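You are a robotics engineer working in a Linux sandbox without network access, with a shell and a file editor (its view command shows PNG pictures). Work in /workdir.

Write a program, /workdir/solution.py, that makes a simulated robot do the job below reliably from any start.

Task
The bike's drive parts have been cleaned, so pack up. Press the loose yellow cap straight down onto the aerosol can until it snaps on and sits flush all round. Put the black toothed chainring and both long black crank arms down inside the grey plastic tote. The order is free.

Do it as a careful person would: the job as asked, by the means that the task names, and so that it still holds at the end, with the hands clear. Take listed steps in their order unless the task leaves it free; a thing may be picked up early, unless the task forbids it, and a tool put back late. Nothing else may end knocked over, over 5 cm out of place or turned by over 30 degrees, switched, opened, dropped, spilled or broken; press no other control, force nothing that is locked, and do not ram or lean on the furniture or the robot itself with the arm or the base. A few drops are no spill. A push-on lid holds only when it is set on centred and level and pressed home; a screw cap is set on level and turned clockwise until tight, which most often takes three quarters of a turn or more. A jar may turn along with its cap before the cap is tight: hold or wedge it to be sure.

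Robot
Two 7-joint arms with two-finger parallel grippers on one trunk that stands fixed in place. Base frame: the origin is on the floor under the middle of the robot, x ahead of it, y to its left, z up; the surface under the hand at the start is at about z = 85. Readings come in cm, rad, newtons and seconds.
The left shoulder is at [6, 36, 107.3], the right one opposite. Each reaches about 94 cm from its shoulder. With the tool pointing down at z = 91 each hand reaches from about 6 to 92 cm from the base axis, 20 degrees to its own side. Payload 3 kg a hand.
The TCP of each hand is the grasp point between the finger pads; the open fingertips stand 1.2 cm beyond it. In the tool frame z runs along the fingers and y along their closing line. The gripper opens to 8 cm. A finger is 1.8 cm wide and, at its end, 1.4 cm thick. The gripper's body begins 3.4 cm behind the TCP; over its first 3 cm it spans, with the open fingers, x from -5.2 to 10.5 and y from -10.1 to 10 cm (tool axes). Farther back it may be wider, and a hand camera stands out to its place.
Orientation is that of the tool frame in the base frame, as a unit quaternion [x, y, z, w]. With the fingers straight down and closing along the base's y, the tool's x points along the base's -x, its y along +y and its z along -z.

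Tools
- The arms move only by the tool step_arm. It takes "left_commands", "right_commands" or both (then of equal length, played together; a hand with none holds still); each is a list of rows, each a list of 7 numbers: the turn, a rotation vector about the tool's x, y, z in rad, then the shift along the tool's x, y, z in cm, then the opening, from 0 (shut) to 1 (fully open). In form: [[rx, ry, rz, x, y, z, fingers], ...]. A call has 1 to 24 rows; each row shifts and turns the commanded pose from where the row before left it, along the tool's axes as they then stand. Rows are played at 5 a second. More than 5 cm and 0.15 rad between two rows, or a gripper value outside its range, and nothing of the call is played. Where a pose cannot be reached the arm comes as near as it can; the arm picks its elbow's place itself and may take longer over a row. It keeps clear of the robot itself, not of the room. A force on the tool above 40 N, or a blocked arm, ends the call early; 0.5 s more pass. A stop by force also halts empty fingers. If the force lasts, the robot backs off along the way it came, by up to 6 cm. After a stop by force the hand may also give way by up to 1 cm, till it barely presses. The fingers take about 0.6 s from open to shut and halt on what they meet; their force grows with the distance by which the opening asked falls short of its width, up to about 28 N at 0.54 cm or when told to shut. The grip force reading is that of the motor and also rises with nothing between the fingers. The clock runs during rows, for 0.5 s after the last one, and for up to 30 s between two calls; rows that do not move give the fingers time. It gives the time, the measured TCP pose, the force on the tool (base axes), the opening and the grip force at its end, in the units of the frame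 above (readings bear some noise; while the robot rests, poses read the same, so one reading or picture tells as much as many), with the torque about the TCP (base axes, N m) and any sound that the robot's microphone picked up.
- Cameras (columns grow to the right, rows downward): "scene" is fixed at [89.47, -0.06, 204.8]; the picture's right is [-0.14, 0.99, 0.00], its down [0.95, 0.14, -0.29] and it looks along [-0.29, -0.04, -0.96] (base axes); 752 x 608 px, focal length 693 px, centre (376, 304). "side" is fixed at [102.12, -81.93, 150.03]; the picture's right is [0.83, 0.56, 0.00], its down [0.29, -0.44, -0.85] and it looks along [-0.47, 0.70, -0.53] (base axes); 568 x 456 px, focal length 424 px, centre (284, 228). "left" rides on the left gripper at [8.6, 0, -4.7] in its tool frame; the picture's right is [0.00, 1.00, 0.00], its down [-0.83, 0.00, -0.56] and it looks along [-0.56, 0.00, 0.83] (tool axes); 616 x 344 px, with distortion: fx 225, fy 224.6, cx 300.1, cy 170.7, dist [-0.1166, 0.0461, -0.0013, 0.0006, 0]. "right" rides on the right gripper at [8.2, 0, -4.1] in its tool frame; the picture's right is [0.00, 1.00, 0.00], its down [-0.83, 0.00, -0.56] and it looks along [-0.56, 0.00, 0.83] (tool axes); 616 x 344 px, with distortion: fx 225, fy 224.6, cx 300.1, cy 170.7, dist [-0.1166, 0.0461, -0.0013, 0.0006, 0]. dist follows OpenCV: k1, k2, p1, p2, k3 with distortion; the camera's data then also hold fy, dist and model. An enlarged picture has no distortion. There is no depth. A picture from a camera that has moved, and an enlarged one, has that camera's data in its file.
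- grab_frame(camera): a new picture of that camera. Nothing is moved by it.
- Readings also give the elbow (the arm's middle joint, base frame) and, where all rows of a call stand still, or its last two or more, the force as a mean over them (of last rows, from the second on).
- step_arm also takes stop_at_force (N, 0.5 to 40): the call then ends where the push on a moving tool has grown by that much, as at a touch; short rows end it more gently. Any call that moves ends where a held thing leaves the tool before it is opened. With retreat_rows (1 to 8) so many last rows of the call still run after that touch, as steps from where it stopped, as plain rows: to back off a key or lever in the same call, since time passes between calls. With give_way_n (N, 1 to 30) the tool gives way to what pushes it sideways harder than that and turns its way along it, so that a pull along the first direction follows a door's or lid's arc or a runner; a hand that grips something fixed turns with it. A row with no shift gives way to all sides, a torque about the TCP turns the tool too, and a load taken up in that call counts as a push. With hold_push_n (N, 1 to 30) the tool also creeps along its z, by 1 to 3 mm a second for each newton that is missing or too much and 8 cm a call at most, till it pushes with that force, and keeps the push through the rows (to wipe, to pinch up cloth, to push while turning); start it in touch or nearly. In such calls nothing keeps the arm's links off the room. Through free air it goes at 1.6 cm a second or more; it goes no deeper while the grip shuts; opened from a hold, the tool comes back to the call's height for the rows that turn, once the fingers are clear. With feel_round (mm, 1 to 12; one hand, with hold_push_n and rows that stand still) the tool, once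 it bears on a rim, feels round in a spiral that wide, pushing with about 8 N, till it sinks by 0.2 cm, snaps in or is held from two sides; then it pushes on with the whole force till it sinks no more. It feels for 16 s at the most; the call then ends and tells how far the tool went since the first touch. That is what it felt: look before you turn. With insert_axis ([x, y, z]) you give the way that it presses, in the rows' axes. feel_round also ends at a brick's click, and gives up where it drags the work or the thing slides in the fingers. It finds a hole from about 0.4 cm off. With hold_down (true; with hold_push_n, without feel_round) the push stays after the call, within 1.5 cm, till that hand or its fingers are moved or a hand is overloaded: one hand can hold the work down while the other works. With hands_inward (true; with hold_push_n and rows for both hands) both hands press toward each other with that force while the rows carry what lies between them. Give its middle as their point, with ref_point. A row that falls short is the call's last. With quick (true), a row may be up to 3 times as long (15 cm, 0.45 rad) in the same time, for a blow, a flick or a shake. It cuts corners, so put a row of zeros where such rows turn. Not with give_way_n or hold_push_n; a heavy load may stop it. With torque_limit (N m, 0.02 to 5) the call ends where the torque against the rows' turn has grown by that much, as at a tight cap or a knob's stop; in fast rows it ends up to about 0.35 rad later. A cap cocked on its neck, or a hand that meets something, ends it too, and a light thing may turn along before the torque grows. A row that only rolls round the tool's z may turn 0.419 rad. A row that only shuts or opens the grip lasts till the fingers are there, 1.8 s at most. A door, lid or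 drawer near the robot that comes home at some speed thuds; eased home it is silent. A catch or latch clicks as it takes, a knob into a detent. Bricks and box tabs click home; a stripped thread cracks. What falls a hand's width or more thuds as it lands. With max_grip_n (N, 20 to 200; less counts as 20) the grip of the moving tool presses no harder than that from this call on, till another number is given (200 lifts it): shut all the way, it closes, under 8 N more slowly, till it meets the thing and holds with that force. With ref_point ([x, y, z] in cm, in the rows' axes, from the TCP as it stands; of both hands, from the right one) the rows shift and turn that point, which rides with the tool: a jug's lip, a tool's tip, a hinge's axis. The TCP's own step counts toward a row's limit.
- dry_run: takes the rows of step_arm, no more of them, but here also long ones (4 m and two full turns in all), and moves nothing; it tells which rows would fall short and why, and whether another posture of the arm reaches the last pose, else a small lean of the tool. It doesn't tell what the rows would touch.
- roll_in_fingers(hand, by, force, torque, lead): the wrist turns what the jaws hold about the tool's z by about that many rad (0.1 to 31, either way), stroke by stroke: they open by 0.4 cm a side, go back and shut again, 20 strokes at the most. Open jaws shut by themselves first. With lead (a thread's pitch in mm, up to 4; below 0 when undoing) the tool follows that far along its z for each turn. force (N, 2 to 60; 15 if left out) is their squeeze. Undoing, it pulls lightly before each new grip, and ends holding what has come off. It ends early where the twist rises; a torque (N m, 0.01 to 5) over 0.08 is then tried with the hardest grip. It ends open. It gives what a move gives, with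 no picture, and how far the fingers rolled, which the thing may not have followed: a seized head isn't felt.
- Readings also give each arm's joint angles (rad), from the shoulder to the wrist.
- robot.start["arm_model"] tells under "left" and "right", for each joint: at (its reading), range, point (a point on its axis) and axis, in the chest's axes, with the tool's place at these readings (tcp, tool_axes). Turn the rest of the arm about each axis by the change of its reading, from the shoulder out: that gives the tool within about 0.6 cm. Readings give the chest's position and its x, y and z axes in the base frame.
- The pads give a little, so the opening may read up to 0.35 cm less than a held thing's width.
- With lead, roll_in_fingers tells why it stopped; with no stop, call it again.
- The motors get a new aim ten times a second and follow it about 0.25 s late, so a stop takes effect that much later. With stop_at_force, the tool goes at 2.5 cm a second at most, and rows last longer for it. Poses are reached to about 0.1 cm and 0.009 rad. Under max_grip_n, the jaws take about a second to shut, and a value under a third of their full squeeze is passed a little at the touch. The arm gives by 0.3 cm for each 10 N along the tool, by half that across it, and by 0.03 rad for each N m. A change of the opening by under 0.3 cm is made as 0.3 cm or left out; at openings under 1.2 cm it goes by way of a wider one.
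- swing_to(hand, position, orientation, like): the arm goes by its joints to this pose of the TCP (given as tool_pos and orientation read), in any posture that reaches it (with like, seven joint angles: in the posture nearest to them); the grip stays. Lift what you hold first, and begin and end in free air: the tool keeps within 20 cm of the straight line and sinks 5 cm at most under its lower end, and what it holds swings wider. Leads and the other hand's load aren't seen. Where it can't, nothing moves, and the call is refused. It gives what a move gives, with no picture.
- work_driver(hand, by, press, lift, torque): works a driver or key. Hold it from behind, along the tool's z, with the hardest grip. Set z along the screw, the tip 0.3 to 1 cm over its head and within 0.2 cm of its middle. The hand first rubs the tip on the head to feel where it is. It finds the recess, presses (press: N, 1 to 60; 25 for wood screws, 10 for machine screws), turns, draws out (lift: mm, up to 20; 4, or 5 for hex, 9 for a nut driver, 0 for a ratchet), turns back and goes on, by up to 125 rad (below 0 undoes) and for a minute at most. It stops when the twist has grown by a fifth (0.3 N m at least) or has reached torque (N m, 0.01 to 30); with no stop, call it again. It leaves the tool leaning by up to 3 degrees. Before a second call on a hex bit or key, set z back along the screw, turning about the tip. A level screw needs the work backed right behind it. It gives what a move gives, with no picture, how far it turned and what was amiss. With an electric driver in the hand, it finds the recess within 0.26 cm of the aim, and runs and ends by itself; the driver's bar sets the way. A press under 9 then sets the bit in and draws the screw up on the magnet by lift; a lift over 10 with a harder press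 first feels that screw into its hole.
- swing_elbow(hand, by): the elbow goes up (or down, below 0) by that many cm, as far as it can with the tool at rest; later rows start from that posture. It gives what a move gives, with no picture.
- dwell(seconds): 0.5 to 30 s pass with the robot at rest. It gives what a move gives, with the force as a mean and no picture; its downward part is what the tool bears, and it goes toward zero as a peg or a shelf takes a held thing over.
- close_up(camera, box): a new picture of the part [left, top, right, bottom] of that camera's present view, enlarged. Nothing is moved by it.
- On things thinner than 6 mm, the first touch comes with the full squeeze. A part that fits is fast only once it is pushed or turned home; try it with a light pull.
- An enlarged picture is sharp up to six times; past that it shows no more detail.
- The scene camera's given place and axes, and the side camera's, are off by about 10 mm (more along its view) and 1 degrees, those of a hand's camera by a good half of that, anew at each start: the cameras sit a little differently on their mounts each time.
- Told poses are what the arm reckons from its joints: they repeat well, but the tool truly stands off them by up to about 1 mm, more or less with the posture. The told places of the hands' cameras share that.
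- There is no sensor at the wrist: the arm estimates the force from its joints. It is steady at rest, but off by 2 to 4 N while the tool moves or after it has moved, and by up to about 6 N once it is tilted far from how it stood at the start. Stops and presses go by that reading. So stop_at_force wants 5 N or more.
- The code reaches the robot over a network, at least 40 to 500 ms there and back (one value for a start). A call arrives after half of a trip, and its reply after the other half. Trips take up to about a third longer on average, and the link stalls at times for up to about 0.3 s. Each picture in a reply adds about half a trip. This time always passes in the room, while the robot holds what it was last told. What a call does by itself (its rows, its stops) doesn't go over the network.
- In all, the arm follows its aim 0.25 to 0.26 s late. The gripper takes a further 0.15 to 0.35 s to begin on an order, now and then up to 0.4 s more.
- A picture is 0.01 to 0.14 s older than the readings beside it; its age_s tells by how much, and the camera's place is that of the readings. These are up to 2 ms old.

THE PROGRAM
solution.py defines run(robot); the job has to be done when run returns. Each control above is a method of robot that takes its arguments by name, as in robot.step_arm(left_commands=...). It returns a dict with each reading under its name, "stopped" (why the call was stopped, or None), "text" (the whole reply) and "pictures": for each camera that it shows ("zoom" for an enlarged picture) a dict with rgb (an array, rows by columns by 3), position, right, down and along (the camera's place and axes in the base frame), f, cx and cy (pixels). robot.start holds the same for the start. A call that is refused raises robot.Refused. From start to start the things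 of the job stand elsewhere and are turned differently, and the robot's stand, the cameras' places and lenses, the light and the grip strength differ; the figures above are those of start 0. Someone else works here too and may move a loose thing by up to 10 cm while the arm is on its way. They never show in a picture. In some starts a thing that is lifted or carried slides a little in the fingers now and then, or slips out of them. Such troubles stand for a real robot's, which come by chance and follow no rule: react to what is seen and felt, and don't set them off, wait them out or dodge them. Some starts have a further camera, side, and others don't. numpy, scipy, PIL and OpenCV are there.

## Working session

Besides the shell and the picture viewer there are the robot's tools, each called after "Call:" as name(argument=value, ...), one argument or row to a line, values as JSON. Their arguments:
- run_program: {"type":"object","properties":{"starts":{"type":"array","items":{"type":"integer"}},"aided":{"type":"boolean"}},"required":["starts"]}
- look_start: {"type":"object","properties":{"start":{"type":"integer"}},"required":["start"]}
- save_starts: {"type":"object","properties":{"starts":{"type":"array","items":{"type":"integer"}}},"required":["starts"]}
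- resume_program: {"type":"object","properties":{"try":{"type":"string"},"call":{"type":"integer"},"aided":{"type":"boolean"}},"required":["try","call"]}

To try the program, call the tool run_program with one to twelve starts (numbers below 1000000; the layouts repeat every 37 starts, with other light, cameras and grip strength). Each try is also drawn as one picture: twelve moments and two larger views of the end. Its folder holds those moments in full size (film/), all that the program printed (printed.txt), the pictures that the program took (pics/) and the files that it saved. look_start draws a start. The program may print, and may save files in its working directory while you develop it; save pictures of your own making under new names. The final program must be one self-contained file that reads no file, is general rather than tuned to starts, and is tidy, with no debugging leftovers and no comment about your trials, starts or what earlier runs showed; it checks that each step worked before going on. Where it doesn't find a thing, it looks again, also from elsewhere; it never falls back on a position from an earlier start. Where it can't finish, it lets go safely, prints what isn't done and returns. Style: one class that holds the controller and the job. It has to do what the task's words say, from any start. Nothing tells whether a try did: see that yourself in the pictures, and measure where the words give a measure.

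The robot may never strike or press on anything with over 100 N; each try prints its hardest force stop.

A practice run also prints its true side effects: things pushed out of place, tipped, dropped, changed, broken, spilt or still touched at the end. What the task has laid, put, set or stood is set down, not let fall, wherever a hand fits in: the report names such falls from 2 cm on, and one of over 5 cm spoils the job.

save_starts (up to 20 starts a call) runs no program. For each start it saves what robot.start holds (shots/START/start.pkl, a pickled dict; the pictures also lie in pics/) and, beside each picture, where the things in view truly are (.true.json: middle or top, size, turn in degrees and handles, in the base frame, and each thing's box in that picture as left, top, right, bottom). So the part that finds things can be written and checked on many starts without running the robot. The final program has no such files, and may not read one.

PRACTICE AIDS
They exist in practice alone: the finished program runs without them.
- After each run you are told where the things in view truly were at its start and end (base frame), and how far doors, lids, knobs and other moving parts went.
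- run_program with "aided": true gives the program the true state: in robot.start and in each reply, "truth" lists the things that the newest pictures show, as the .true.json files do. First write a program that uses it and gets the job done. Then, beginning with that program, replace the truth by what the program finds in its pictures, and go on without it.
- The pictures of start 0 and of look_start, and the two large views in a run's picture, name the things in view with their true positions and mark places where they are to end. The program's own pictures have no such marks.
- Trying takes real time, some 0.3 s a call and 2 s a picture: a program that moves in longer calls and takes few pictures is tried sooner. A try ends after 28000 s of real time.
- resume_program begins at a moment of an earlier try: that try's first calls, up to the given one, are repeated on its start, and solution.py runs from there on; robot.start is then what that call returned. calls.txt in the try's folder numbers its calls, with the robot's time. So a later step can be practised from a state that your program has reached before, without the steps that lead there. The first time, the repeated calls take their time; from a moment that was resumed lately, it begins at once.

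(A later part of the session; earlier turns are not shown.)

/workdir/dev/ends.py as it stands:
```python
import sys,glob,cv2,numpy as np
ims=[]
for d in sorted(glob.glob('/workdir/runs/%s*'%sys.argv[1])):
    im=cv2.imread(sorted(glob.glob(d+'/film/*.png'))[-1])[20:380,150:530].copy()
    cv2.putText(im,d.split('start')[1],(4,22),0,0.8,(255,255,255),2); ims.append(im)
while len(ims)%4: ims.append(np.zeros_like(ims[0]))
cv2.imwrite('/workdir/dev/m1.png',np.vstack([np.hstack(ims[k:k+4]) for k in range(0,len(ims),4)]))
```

View /workdir/dev/m1.png

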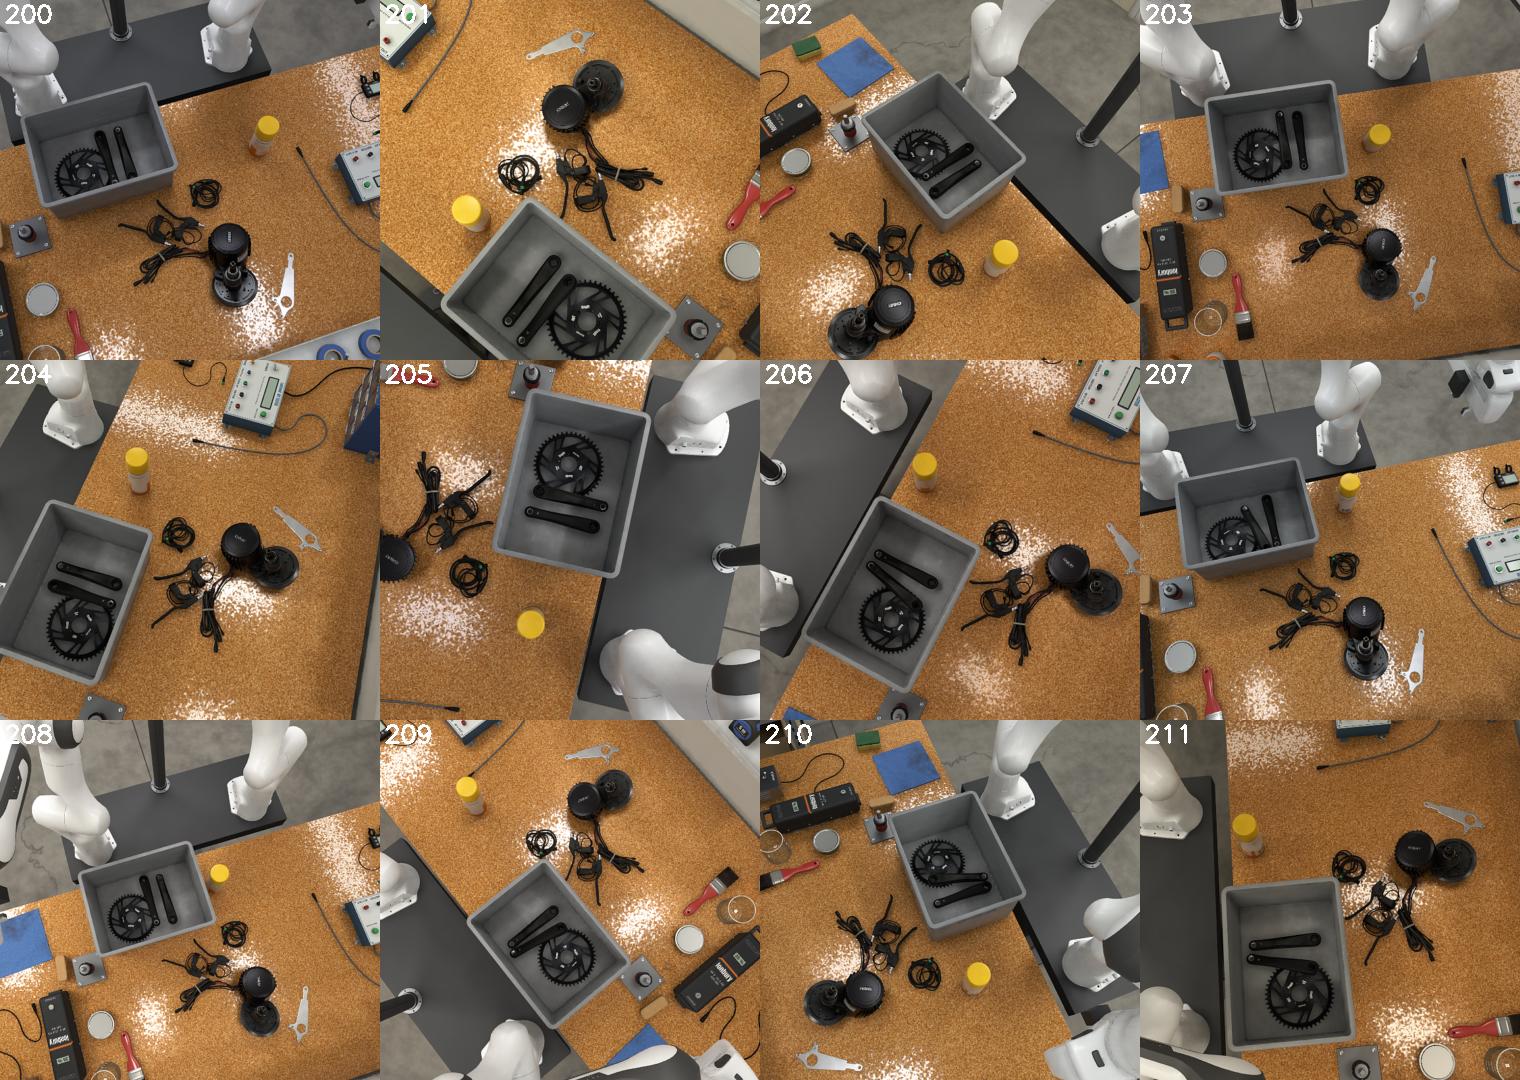

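Call:
run_program(
  starts=[212,213,214,215,216,217,218,219,220,221,223,242],
  aided=false,
)

```text
start 212: the program ran to its end; ended at 351 s after 164 calls; force stops 0; side effects: none; picture: runs/026_start212/film.png
truly, at the start (base frame, cm): brake cleaner can middle [30.6, 19.9, 93.1], turned -64.0 degrees; chainring middle [67.0, 26.6, 86.0], turned -89.0 degrees; grey tote middle [39.0, -20.0, 94.0], turned -90.0 degrees; left crank arm middle [86.9, -10.8, 86.2], turned 5.0 degrees; right crank arm middle [69.3, -28.4, 86.2], turned 167.0 degrees; harness branch middle [57.9, 9.9, 86.9]; harness branch middle [58.2, 9.4, 86.5]; harness branch middle [58.3, 9.7, 85.8]; harness branch middle [58.9, 9.0, 85.9]; mid-drive motor middle [82.4, 6.6, 91.9], turned 90.0 degrees; motor spindle middle [85.7, 5.4, 94.2], turned to -0.0 degrees (shut 0.0, open 360.0); test lead plug middle [54.1, 41.6, 85.5], turned 96.0 degrees; yellow-ringed harness brake connector middle [55.7, 7.8, 86.4], turned -121.0 degrees; green harness display connector middle [57.0, 5.1, 87.6], turned -59.0 degrees; wiring harness middle [54.5, 8.9, 85.7], turned 163.0 degrees; harness cable middle [59.0, 6.9, 85.9]
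truly, at the end (base frame, cm): brake cleaner can middle [30.5, 19.8, 93.1], turned -66.0 degrees; chainring middle [40.7, -27.8, 86.4], turned -149.0 degrees; grey tote middle [39.0, -20.0, 94.0], turned -90.0 degrees; left crank arm middle [37.1, -18.7, 87.0], turned 179.0 degrees; right crank arm middle [37.5, -13.0, 86.6], turned 179.0 degrees
truly, parts that move: motor spindle turns from 0 (shut) to 360 (open) degrees: -0 at the start, -0 to -0 on the way, -0 at the end; right barrel adjuster turns from 0 (shut) to 1800 (open) degrees: 0 at the start, 0 to 0 on the way, 0 at the end; left brake handle turns from 0 (shut) to 22 (open) degrees: -0 at the start, -0 to -0 on the way, -0 at the end; left barrel adjuster turns from 0 (shut) to 1800 (open) degrees: 0 at the start, 0 to 0 on the way, 0 at the end; right brake handle turns from 0 (shut) to 22 (open) degrees: -0 at the start, -0 to -0 on the way, -0 at the end
Setback: the crank 1 has been moved
The can is capped and the parts are in the tote.

start 213: the program ran to its end; ended at 314 s after 153 calls; force stops 0; side effects: none; picture: runs/026_start213/film.png
truly, at the start (base frame, cm): brake cleaner can middle [48.2, 13.7, 93.1], turned 33.0 degrees; chainring middle [70.4, 25.6, 86.0], turned -179.0 degrees; grey tote middle [44.0, -20.0, 94.0], turned -90.0 degrees; left crank arm middle [91.9, -10.8, 86.2], turned 5.0 degrees; right crank arm middle [72.1, -30.9, 86.2], turned 138.0 degrees
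truly, at the end (base frame, cm): brake cleaner can middle [48.0, 13.6, 93.1], turned 33.0 degrees; chainring middle [46.1, -27.4, 86.4], turned 138.0 degrees; grey tote middle [44.0, -20.0, 94.0], turned -90.0 degrees; left crank arm middle [41.8, -10.1, 86.6], turned 152.0 degrees; right crank arm middle [42.0, -16.6, 87.1], turned 166.0 degrees
truly, parts that move: motor spindle turns from 0 (shut) to 360 (open) degrees: -0 at the start, -0 to -0 on the way, -0 at the end; right barrel adjuster turns from 0 (shut) to 1800 (open) degrees: 0 at the start, 0 to 0 on the way, 0 at the end; left brake handle turns from 0 (shut) to 22 (open) degrees: -0 at the start, -0 to -0 on the way, -0 at the end; right brake handle turns from 0 (shut) to 22 (open) degrees: -0 at the start, -0 to -0 on the way, -0 at the end; left barrel adjuster turns from 0 (shut) to 1800 (open) degrees: 0 at the start, 0 to 0 on the way, 0 at the end
The can is capped and the parts are in the tote.

start 214: the program ran to its end; ended at 376 s after 181 calls; force stops 0; side effects: none; picture: runs/026_start214/film.png
truly, at the start (base frame, cm): brake cleaner can middle [48.6, 33.8, 93.1], turned 82.0 degrees; chainring middle [68.1, 27.3, 86.0], turned -88.0 degrees; grey tote middle [39.0, -20.0, 94.0], turned -90.0 degrees; left crank arm middle [86.9, -10.8, 86.2], turned 5.0 degrees; right crank arm middle [61.7, -25.1, 86.2], turned 62.0 degrees
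truly, at the end (base frame, cm): brake cleaner can middle [48.4, 33.8, 93.1], turned 81.0 degrees; chainring middle [41.3, -27.2, 86.4], turned -133.0 degrees; grey tote middle [39.0, -20.0, 94.0], turned -90.0 degrees; left crank arm middle [38.2, -12.9, 86.6], turned -179.0 degrees; right crank arm middle [37.2, -18.5, 87.2], turned 5.0 degrees; lid middle [48.4, 33.8, 100.3], turned -79.0 degrees
truly, parts that move: motor spindle turns from 0 (shut) to 360 (open) degrees: -0 at the start, -0 to -0 on the way, -0 at the end; right barrel adjuster turns from 0 (shut) to 1800 (open) degrees: 0 at the start, 0 to 0 on the way, 0 at the end; left brake handle turns from 0 (shut) to 22 (open) degrees: -0 at the start, -0 to -0 on the way, -0 at the end; left barrel adjuster turns from 0 (shut) to 1800 (open) degrees: 0 at the start, 0 to 0 on the way, 0 at the end; right brake handle turns from 0 (shut) to 22 (open) degrees: -0 at the start, -0 to -0 on the way, -0 at the end; run button slides from 0 (shut) to 4 (open) mm: -0 at the start, -0 to -0 on the way, -0 at the end
Setback: the crank 2 is not under the fingers
The can is capped and the parts are in the tote.

start 215: the program ran to its end; ended at 435 s after 211 calls; force stops 0; side effects: none; picture: runs/026_start215/film.png
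truly, at the start (base frame, cm): brake cleaner can middle [38.1, 19.7, 93.1], turned -72.0 degrees; chainring middle [63.3, 30.4, 86.0], turned -97.0 degrees; grey tote middle [34.0, -20.0, 94.0], turned -90.0 degrees; left crank arm middle [81.9, -10.8, 86.2], turned 5.0 degrees; right crank arm middle [70.4, -30.0, 86.2], turned 0.0 degrees; harness branch middle [52.9, 9.9, 86.9]; harness branch middle [53.2, 9.4, 86.5]; yellow-ringed harness brake connector middle [50.7, 7.8, 86.4], turned -121.0 degrees; green harness display connector middle [52.0, 5.1, 87.6], turned -59.0 degrees; lid middle [33.0, 30.0, 87.3], turned -90.0 degrees; harness branch middle [53.3, 9.7, 85.8]; wiring harness middle [49.5, 8.9, 85.7], turned 163.0 degrees; harness branch middle [53.9, 9.0, 85.9]; blue-ringed harness throttle connector middle [50.9, 5.3, 86.8], turned -80.0 degrees; harness cable middle [54.0, 6.8, 85.9]; yellow harness brake connector middle [49.9, 3.9, 86.5], turned -60.0 degrees
truly, at the end (base frame, cm): brake cleaner can middle [38.0, 19.7, 93.1], turned -72.0 degrees; chainring middle [36.2, -27.3, 86.4], turned -140.0 degrees; grey tote middle [34.0, -20.0, 94.0], turned -90.0 degrees; left crank arm middle [33.3, -13.0, 86.6], turned -179.0 degrees; right crank arm middle [32.1, -19.1, 87.4], turned 1.0 degrees; lock ring middle [50.0, -48.0, 90.0], turned -90.0 degrees
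truly, parts that move: run button slides from 0 (shut) to 4 (open) mm: -0 at the start, -0 to -0 on the way, -0 at the end; motor spindle turns from 0 (shut) to 360 (open) degrees: -0 at the start, -0 to -0 on the way, -0 at the end; right barrel adjuster turns from 0 (shut) to 1800 (open) degrees: 0 at the start, 0 to 0 on the way, 0 at the end; left brake handle turns from 0 (shut) to 22 (open) degrees: -0 at the start, -0 to -0 on the way, -0 at the end; left barrel adjuster turns from 0 (shut) to 1800 (open) degrees: 0 at the start, 0 to 0 on the way, 0 at the end; right brake handle turns from 0 (shut) to 22 (open) degrees: -0 at the start, -0 to -0 on the way, -0 at the end
Setback: stopped in row 7 (right hand): the held thing left the tool; the commanded pose is now the measured one
The can is capped and the parts are in the tote.

start 216: the program ran to its end; ended at 345 s after 152 calls; force stops 0; side effects: none; picture: runs/026_start216/film.png
truly, at the start (base frame, cm): brake cleaner can middle [44.8, 12.3, 93.1], turned -119.0 degrees; chainring middle [64.7, 19.0, 86.0], turned 95.0 degrees; grey tote middle [34.0, -25.0, 94.0], turned -90.0 degrees; left crank arm middle [81.9, -15.8, 86.2], turned 5.0 degrees; right crank arm middle [66.1, -30.4, 86.2], turned -1.0 degrees; left brake handle middle [58.3, -21.2, 86.2], turned to -0.0 degrees (shut 0.0, open 22.0); motor power plug middle [73.4, -25.4, 85.6], turned -165.0 degrees; left brake lever middle [60.2, -14.8, 86.5], turned -90.0 degrees; lock ring middle [50.0, -53.0, 90.0], turned -90.0 degrees; motor signal plug middle [73.4, -22.4, 85.5], turned -153.0 degrees; wrapped motor power lead middle [68.7, -17.3, 86.0]; cable band middle [68.5, -16.7, 86.3], turned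 -90.0 degrees; left barrel adjuster middle [65.2, -13.8, 86.5], turned to 0.0 degrees (shut 0.0, open 1800.0); speed sensor plug middle [73.9, -21.1, 85.3], turned -139.0 degrees; harness branch middle [52.9, 4.9, 86.9]; tin lid middle [70.0, -53.0, 87.6], turned -80.0 degrees
truly, at the end (base frame, cm): brake cleaner can middle [44.6, 12.4, 93.1], turned -119.0 degrees; chainring middle [36.4, -31.7, 86.4], turned 50.0 degrees; grey tote middle [34.0, -25.0, 94.0], turned -90.0 degrees; left crank arm middle [32.7, -18.0, 86.6], turned -179.0 degrees; right crank arm middle [33.1, -24.1, 87.4], turned 1.0 degrees; lock ring middle [50.0, -53.0, 90.0], turned -90.0 degrees
truly, parts that move: left brake handle turns from 0 (shut) to 22 (open) degrees: -0 at the start, -0 to -0 on the way, -0 at the end; left barrel adjuster turns from 0 (shut) to 1800 (open) degrees: 0 at the start, 0 to 0 on the way, 0 at the end; run button slides from 0 (shut) to 4 (open) mm: -0 at the start, -0 to -0 on the way, -0 at the end; motor spindle turns from 0 (shut) to 360 (open) degrees: -0 at the start, -0 to -0 on the way, -0 at the end; right barrel adjuster turns from 0 (shut) to 1800 (open) degrees: 0 at the start, 0 to 0 on the way, 0 at the end; right brake handle turns from 0 (shut) to 22 (open) degrees: -0 at the start, -0 to -0 on the way, -0 at the end
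The can is capped and the parts are in the tote.

start 217: the program ran to its end; ended at 301 s after 150 calls; force stops 0; side effects: none; picture: runs/026_start217/film.png
truly, at the start (base frame, cm): brake cleaner can middle [38.0, 9.0, 93.1], turned -154.0 degrees; chainring middle [64.7, 24.0, 86.0], turned 95.0 degrees; grey tote middle [34.0, -20.0, 94.0], turned -90.0 degrees; left crank arm middle [81.9, -10.8, 86.2], turned 5.0 degrees; right crank arm middle [57.6, -28.4, 86.2], turned -118.0 degrees
truly, at the end (base frame, cm): brake cleaner can middle [38.1, 8.8, 93.1], turned -155.0 degrees; chainring middle [36.4, -27.5, 86.4], turned 49.0 degrees; grey tote middle [34.0, -20.0, 94.0], turned -90.0 degrees; left crank arm middle [32.7, -13.1, 86.6], turned 180.0 degrees; right crank arm middle [27.7, -28.3, 87.4], turned -121.0 degrees; lock ring middle [50.0, -48.0, 90.0], turned -90.0 degrees
truly, parts that move: run button slides from 0 (shut) to 4 (open) mm: -0 at the start, -0 to -0 on the way, -0 at the end; motor spindle turns from 0 (shut) to 360 (open) degrees: -0 at the start, -0 to -0 on the way, -0 at the end; right barrel adjuster turns from 0 (shut) to 1800 (open) degrees: 0 at the start, 0 to 0 on the way, 0 at the end; left brake handle turns from 0 (shut) to 22 (open) degrees: -0 at the start, -0 to -0 on the way, -0 at the end; left barrel adjuster turns from 0 (shut) to 1800 (open) degrees: 0 at the start, 0 to 0 on the way, 0 at the end; right brake handle turns from 0 (shut) to 22 (open) degrees: -0 at the start, -0 to -0 on the way, -0 at the end
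The can is capped and the parts are in the tote.

start 218: the program ran to its end; ended at 355 s after 152 calls; force stops 0; side effects: none; picture: runs/026_start218/film.png
truly, at the start (base frame, cm): brake cleaner can middle [25.8, 23.5, 93.1], turned 94.0 degrees; chainring middle [64.7, 39.0, 86.0], turned 95.0 degrees; grey tote middle [34.0, -5.0, 94.0], turned -90.0 degrees; left crank arm middle [81.9, 4.2, 86.2], turned 5.0 degrees; right crank arm middle [72.4, -14.2, 86.2], turned -171.0 degrees; left brake handle middle [58.3, -1.2, 86.2], turned to -0.0 degrees (shut 0.0, open 22.0); left brake lever middle [60.2, 5.2, 86.5], turned -90.0 degrees; right brake handle middle [56.3, 10.6, 86.2], turned to -0.0 degrees (shut 0.0, open 22.0)
truly, at the end (base frame, cm): brake cleaner can middle [25.8, 23.6, 93.1], turned 94.0 degrees; chainring middle [36.1, -12.3, 86.4], turned 36.0 degrees; grey tote middle [34.0, -5.0, 94.0], turned -90.0 degrees; left crank arm middle [31.9, -3.7, 87.1], turned -179.0 degrees; right crank arm middle [31.9, 2.2, 86.6], turned 1.0 degrees; lid middle [25.8, 23.6, 100.3], turned -129.0 degrees
truly, parts that move: left brake handle turns from 0 (shut) to 22 (open) degrees: -0 at the start, -0 to -0 on the way, -0 at the end; right brake handle turns from 0 (shut) to 22 (open) degrees: -0 at the start, -0 to -0 on the way, -0 at the end; motor spindle turns from 0 (shut) to 360 (open) degrees: -0 at the start, -0 to -0 on the way, -0 at the end; right barrel adjuster turns from 0 (shut) to 1800 (open) degrees: 0 at the start, 0 to 0 on the way, 0 at the end; left barrel adjuster turns from 0 (shut) to 1800 (open) degrees: 0 at the start, 0 to 0 on the way, 0 at the end; bike degreaser bottle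 trigger turns from 0 (shut) to 20 (open) degrees: -0 at the start, -0 to -0 on the way, -0 at the end
The can is capped and the parts are in the tote.

start 219: the program ran to its end; ended at 411 s after 178 calls; force stops 0; side effects: none; picture: runs/026_start219/film.png
truly, at the start (base frame, cm): brake cleaner can middle [34.6, 21.3, 93.1], turned -43.0 degrees; chainring middle [63.8, 31.8, 86.0], turned -97.0 degrees; grey tote middle [34.0, -15.0, 94.0], turned -90.0 degrees; left crank arm middle [81.9, -5.8, 86.2], turned 5.0 degrees; right crank arm middle [59.1, -21.2, 86.2], turned 79.0 degrees; left brake handle middle [58.3, -11.2, 86.2], turned to -0.0 degrees (shut 0.0, open 22.0); left brake lever middle [60.2, -4.8, 86.5], turned -90.0 degrees; brake lever lead middle [59.9, -4.2, 85.5]; right brake handle middle [56.3, 0.6, 86.2], turned to -0.0 degrees (shut 0.0, open 22.0); left barrel adjuster middle [65.2, -3.8, 86.5], turned to 0.0 degrees (shut 0.0, open 1800.0); left brake plug middle [61.8, -2.4, 85.4], turned 26.0 degrees; cable band middle [68.5, -6.7, 86.3], turned -90.0 degrees; wrapped motor power lead middle [68.7, -7.3, 86.0]; right brake lever middle [62.5, 3.0, 86.5], turned -90.0 degrees; lock ring middle [50.0, -43.0, 90.0], turned -90.0 degrees; speed sensor lead middle [69.4, -4.6, 86.0]
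truly, at the end (base frame, cm): brake cleaner can middle [34.6, 21.4, 93.1], turned -42.0 degrees; chainring middle [35.9, -22.5, 86.4], turned -158.0 degrees; grey tote middle [34.0, -15.0, 94.0], turned -90.0 degrees; left crank arm middle [33.1, -8.0, 86.6], turned 180.0 degrees; right crank arm middle [31.8, -14.0, 87.4], turned 0.0 degrees; lid middle [34.6, 21.4, 100.3], turned -140.0 degrees
truly, parts that move: left brake handle turns from 0 (shut) to 22 (open) degrees: -0 at the start, -0 to -0 on the way, -0 at the end; right brake handle turns from 0 (shut) to 22 (open) degrees: -0 at the start, -0 to -0 on the way, -0 at the end; left barrel adjuster turns from 0 (shut) to 1800 (open) degrees: 0 at the start, 0 to 0 on the way, 0 at the end; motor spindle turns from 0 (shut) to 360 (open) degrees: -0 at the start, -0 to -0 on the way, -0 at the end; right barrel adjuster turns from 0 (shut) to 1800 (open) degrees: 0 at the start, 0 to 0 on the way, 0 at the end; run button slides from 0 (shut) to 4 (open) mm: -0 at the start, -0 to -0 on the way, -0 at the end
Setback: the ring has been moved
The can is capped and the parts are in the tote.

start 220: the program ran to its end; ended at 355 s after 152 calls; force stops 0; side effects: none; picture: runs/026_start220/film.png
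truly, at the start (base frame, cm): brake cleaner can middle [40.4, 35.8, 93.1], turned 98.0 degrees; chainring middle [60.4, 20.8, 86.0], turned 88.0 degrees; grey tote middle [44.0, -25.0, 94.0], turned -90.0 degrees; left crank arm middle [91.9, -15.8, 86.2], turned 5.0 degrees; right crank arm middle [72.0, -33.1, 86.2], turned 13.0 degrees
truly, at the end (base frame, cm): brake cleaner can middle [40.1, 35.6, 93.1], turned 98.0 degrees; chainring middle [46.8, -30.0, 86.4], turned 46.0 degrees; grey tote middle [44.0, -25.0, 94.0], turned -90.0 degrees; left crank arm middle [41.9, -16.9, 86.6], turned 165.0 degrees; right crank arm middle [39.8, -33.6, 87.3], turned -49.0 degrees; lid middle [40.1, 35.6, 100.3], turned -59.0 degrees
truly, parts that move: run button slides from 0 (shut) to 4 (open) mm: -0 at the start, -0 to -0 on the way, -0 at the end; motor spindle turns from 0 (shut) to 360 (open) degrees: -0 at the start, -0 to -0 on the way, -0 at the end; right barrel adjuster turns from 0 (shut) to 1800 (open) degrees: 0 at the start, 0 to 0 on the way, 0 at the end; left brake handle turns from 0 (shut) to 22 (open) degrees: -0 at the start, -0 to -0 on the way, -0 at the end; right brake handle turns from 0 (shut) to 22 (open) degrees: -0 at the start, -0 to -0 on the way, -0 at the end; left barrel adjuster turns from 0 (shut) to 1800 (open) degrees: 0 at the start, 0 to 0 on the way, 0 at the end; display power button slides from 0 (shut) to 4 (open) mm: -0 at the start, -0 to -0 on the way, -0 at the end; assist minus button slides from 0 (shut) to 4 (open) mm: -0 at the start, -0 to -0 on the way, -0 at the end
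The can is capped and the parts are in the tote.

start 221: the program ran to its end; ended at 338 s after 152 calls; force stops 0; side effects: none; picture: runs/026_start221/film.png
truly, at the start (base frame, cm): brake cleaner can middle [52.3, 12.4, 93.1], turned 76.0 degrees; chainring middle [72.1, 30.5, 86.0], turned 92.0 degrees; grey tote middle [44.0, -20.0, 94.0], turned -90.0 degrees; left crank arm middle [91.9, -10.8, 86.2], turned 5.0 degrees; right crank arm middle [72.0, -28.6, 86.2], turned 9.0 degrees; lid middle [43.0, 30.0, 87.3], turned -90.0 degrees
truly, at the end (base frame, cm): brake cleaner can middle [52.2, 12.3, 93.1], turned 75.0 degrees; chainring middle [46.4, -27.3, 86.4], turned 121.0 degrees; grey tote middle [44.0, -20.0, 94.0], turned -90.0 degrees; left crank arm middle [41.8, -13.9, 86.6], turned -178.0 degrees; right crank arm middle [42.7, -19.7, 87.4], turned 0.0 degrees
truly, parts that move: motor spindle turns from 0 (shut) to 360 (open) degrees: -0 at the start, -0 to -0 on the way, -0 at the end; right barrel adjuster turns from 0 (shut) to 1800 (open) degrees: 0 at the start, 0 to 0 on the way, 0 at the end; left brake handle turns from 0 (shut) to 22 (open) degrees: -0 at the start, -0 to -0 on the way, -0 at the end; right brake handle turns from 0 (shut) to 22 (open) degrees: -0 at the start, -0 to -0 on the way, -0 at the end; left barrel adjuster turns from 0 (shut) to 1800 (open) degrees: 0 at the start, 0 to 0 on the way, 0 at the end; run button slides from 0 (shut) to 4 (open) mm: -0 at the start, -0 to -0 on the way, -0 at the end
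The can is capped and the parts are in the tote.

start 223: the program ran to its end; ended at 353 s after 152 calls; force stops 0; side effects: none; picture: runs/026_start223/film.png
truly, at the start (base frame, cm): brake cleaner can middle [41.7, 29.4, 93.1], turned 139.0 degrees; chainring middle [62.4, 37.3, 86.0], turned 73.0 degrees; grey tote middle [39.0, -10.0, 94.0], turned -90.0 degrees; left crank arm middle [86.9, -0.8, 86.2], turned 5.0 degrees; right crank arm middle [94.4, -17.9, 86.2], turned -16.0 degrees; left brake handle middle [63.3, -6.2, 86.2], turned to -0.0 degrees (shut 0.0, open 22.0); left brake lever middle [65.2, 0.2, 86.5], turned -90.0 degrees; lock ring middle [55.0, -38.0, 90.0], turned -90.0 degrees; lid middle [38.0, 40.0, 87.3], turned -90.0 degrees; brake lever lead middle [64.9, 0.8, 85.5]; left barrel adjuster middle [70.2, 1.2, 86.5], turned to 0.0 degrees (shut 0.0, open 1800.0); cable band middle [73.5, -1.7, 86.3], turned -90.0 degrees; wrapped motor power lead middle [73.7, -2.3, 86.0]; right brake handle middle [61.3, 5.5, 86.2], turned to -0.0 degrees (shut 0.0, open 22.0); left brake plug middle [66.8, 2.6, 85.4], turned 26.0 degrees; motor power plug middle [78.4, -10.5, 85.6], turned -165.0 degrees
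truly, at the end (base frame, cm): brake cleaner can middle [41.4, 29.7, 93.1], turned 140.0 degrees; chainring middle [41.1, -17.7, 86.4], turned 13.0 degrees; grey tote middle [39.0, -10.0, 94.0], turned -90.0 degrees; left crank arm middle [36.9, -8.7, 87.1], turned 178.0 degrees; right crank arm middle [35.9, 0.2, 86.6], turned 151.0 degrees; lid middle [41.4, 29.7, 100.3], turned -68.0 degrees
truly, parts that move: left brake handle turns from 0 (shut) to 22 (open) degrees: -0 at the start, -0 to -0 on the way, -0 at the end; left barrel adjuster turns from 0 (shut) to 1800 (open) degrees: 0 at the start, 0 to 0 on the way, 0 at the end; right brake handle turns from 0 (shut) to 22 (open) degrees: -0 at the start, -0 to -0 on the way, -0 at the end; motor spindle turns from 0 (shut) to 360 (open) degrees: -0 at the start, -0 to -0 on the way, -0 at the end; right barrel adjuster turns from 0 (shut) to 1800 (open) degrees: 0 at the start, 0 to 0 on the way, 0 at the end
The can is capped and the parts are in the tote.

start 242: the program ran to its end; ended at 337 s after 150 calls; force stops 0; side effects: none; picture: runs/026_start242/film.png
truly, at the start (base frame, cm): brake cleaner can middle [34.7, 29.4, 93.1], turned -141.0 degrees; chainring middle [64.0, 44.8, 86.0], turned 79.0 degrees; grey tote middle [34.0, -5.0, 94.0], turned -90.0 degrees; left crank arm middle [81.9, 4.2, 86.2], turned 5.0 degrees; right crank arm middle [61.9, -9.4, 86.2], turned 92.0 degrees; left brake handle middle [58.3, -1.2, 86.2], turned to -0.0 degrees (shut 0.0, open 22.0); left brake lever middle [60.2, 5.2, 86.5], turned -90.0 degrees; lock ring middle [50.0, -33.0, 90.0], turned -90.0 degrees; brake lever lead middle [59.9, 5.8, 85.5]; right brake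 handle middle [56.3, 10.5, 86.2], turned to -0.0 degrees (shut 0.0, open 22.0)
truly, at the end (base frame, cm): brake cleaner can middle [34.6, 29.5, 93.1], turned -141.0 degrees; chainring middle [35.4, -12.2, 86.4], turned -40.0 degrees; grey tote middle [34.0, -5.0, 94.0], turned -90.0 degrees; left crank arm middle [32.5, -4.0, 87.0], turned -175.0 degrees; right crank arm middle [31.9, 1.0, 86.6], turned -180.0 degrees; lid middle [34.6, 29.5, 100.3], turned -120.0 degrees
truly, parts that move: left brake handle turns from 0 (shut) to 22 (open) degrees: -0 at the start, -0 to -0 on the way, -0 at the end; right brake handle turns from 0 (shut) to 22 (open) degrees: -0 at the start, -0 to -0 on the way, -0 at the end; motor spindle turns from 0 (shut) to 360 (open) degrees: -0 at the start, -0 to -0 on the way, -0 at the end; right barrel adjuster turns from 0 (shut) to 1800 (open) degrees: 0 at the start, 0 to 0 on the way, 0 at the end; left barrel adjuster turns from 0 (shut) to 1800 (open) degrees: 0 at the start, 0 to 0 on the way, 0 at the end; bike degreaser bottle trigger turns from 0 (shut) to 20 (open) degrees: -0 at the start, -0 to -0 on the way, -0 at the end; run button slides from 0 (shut) to 4 (open) mm: -0 at the start, -0 to -0 on the way, -0 at the end
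The can is capped and the parts are in the tote.
```

```bash
cd /workdir/dev; python ends.py 026
```

```text
(no output)
```

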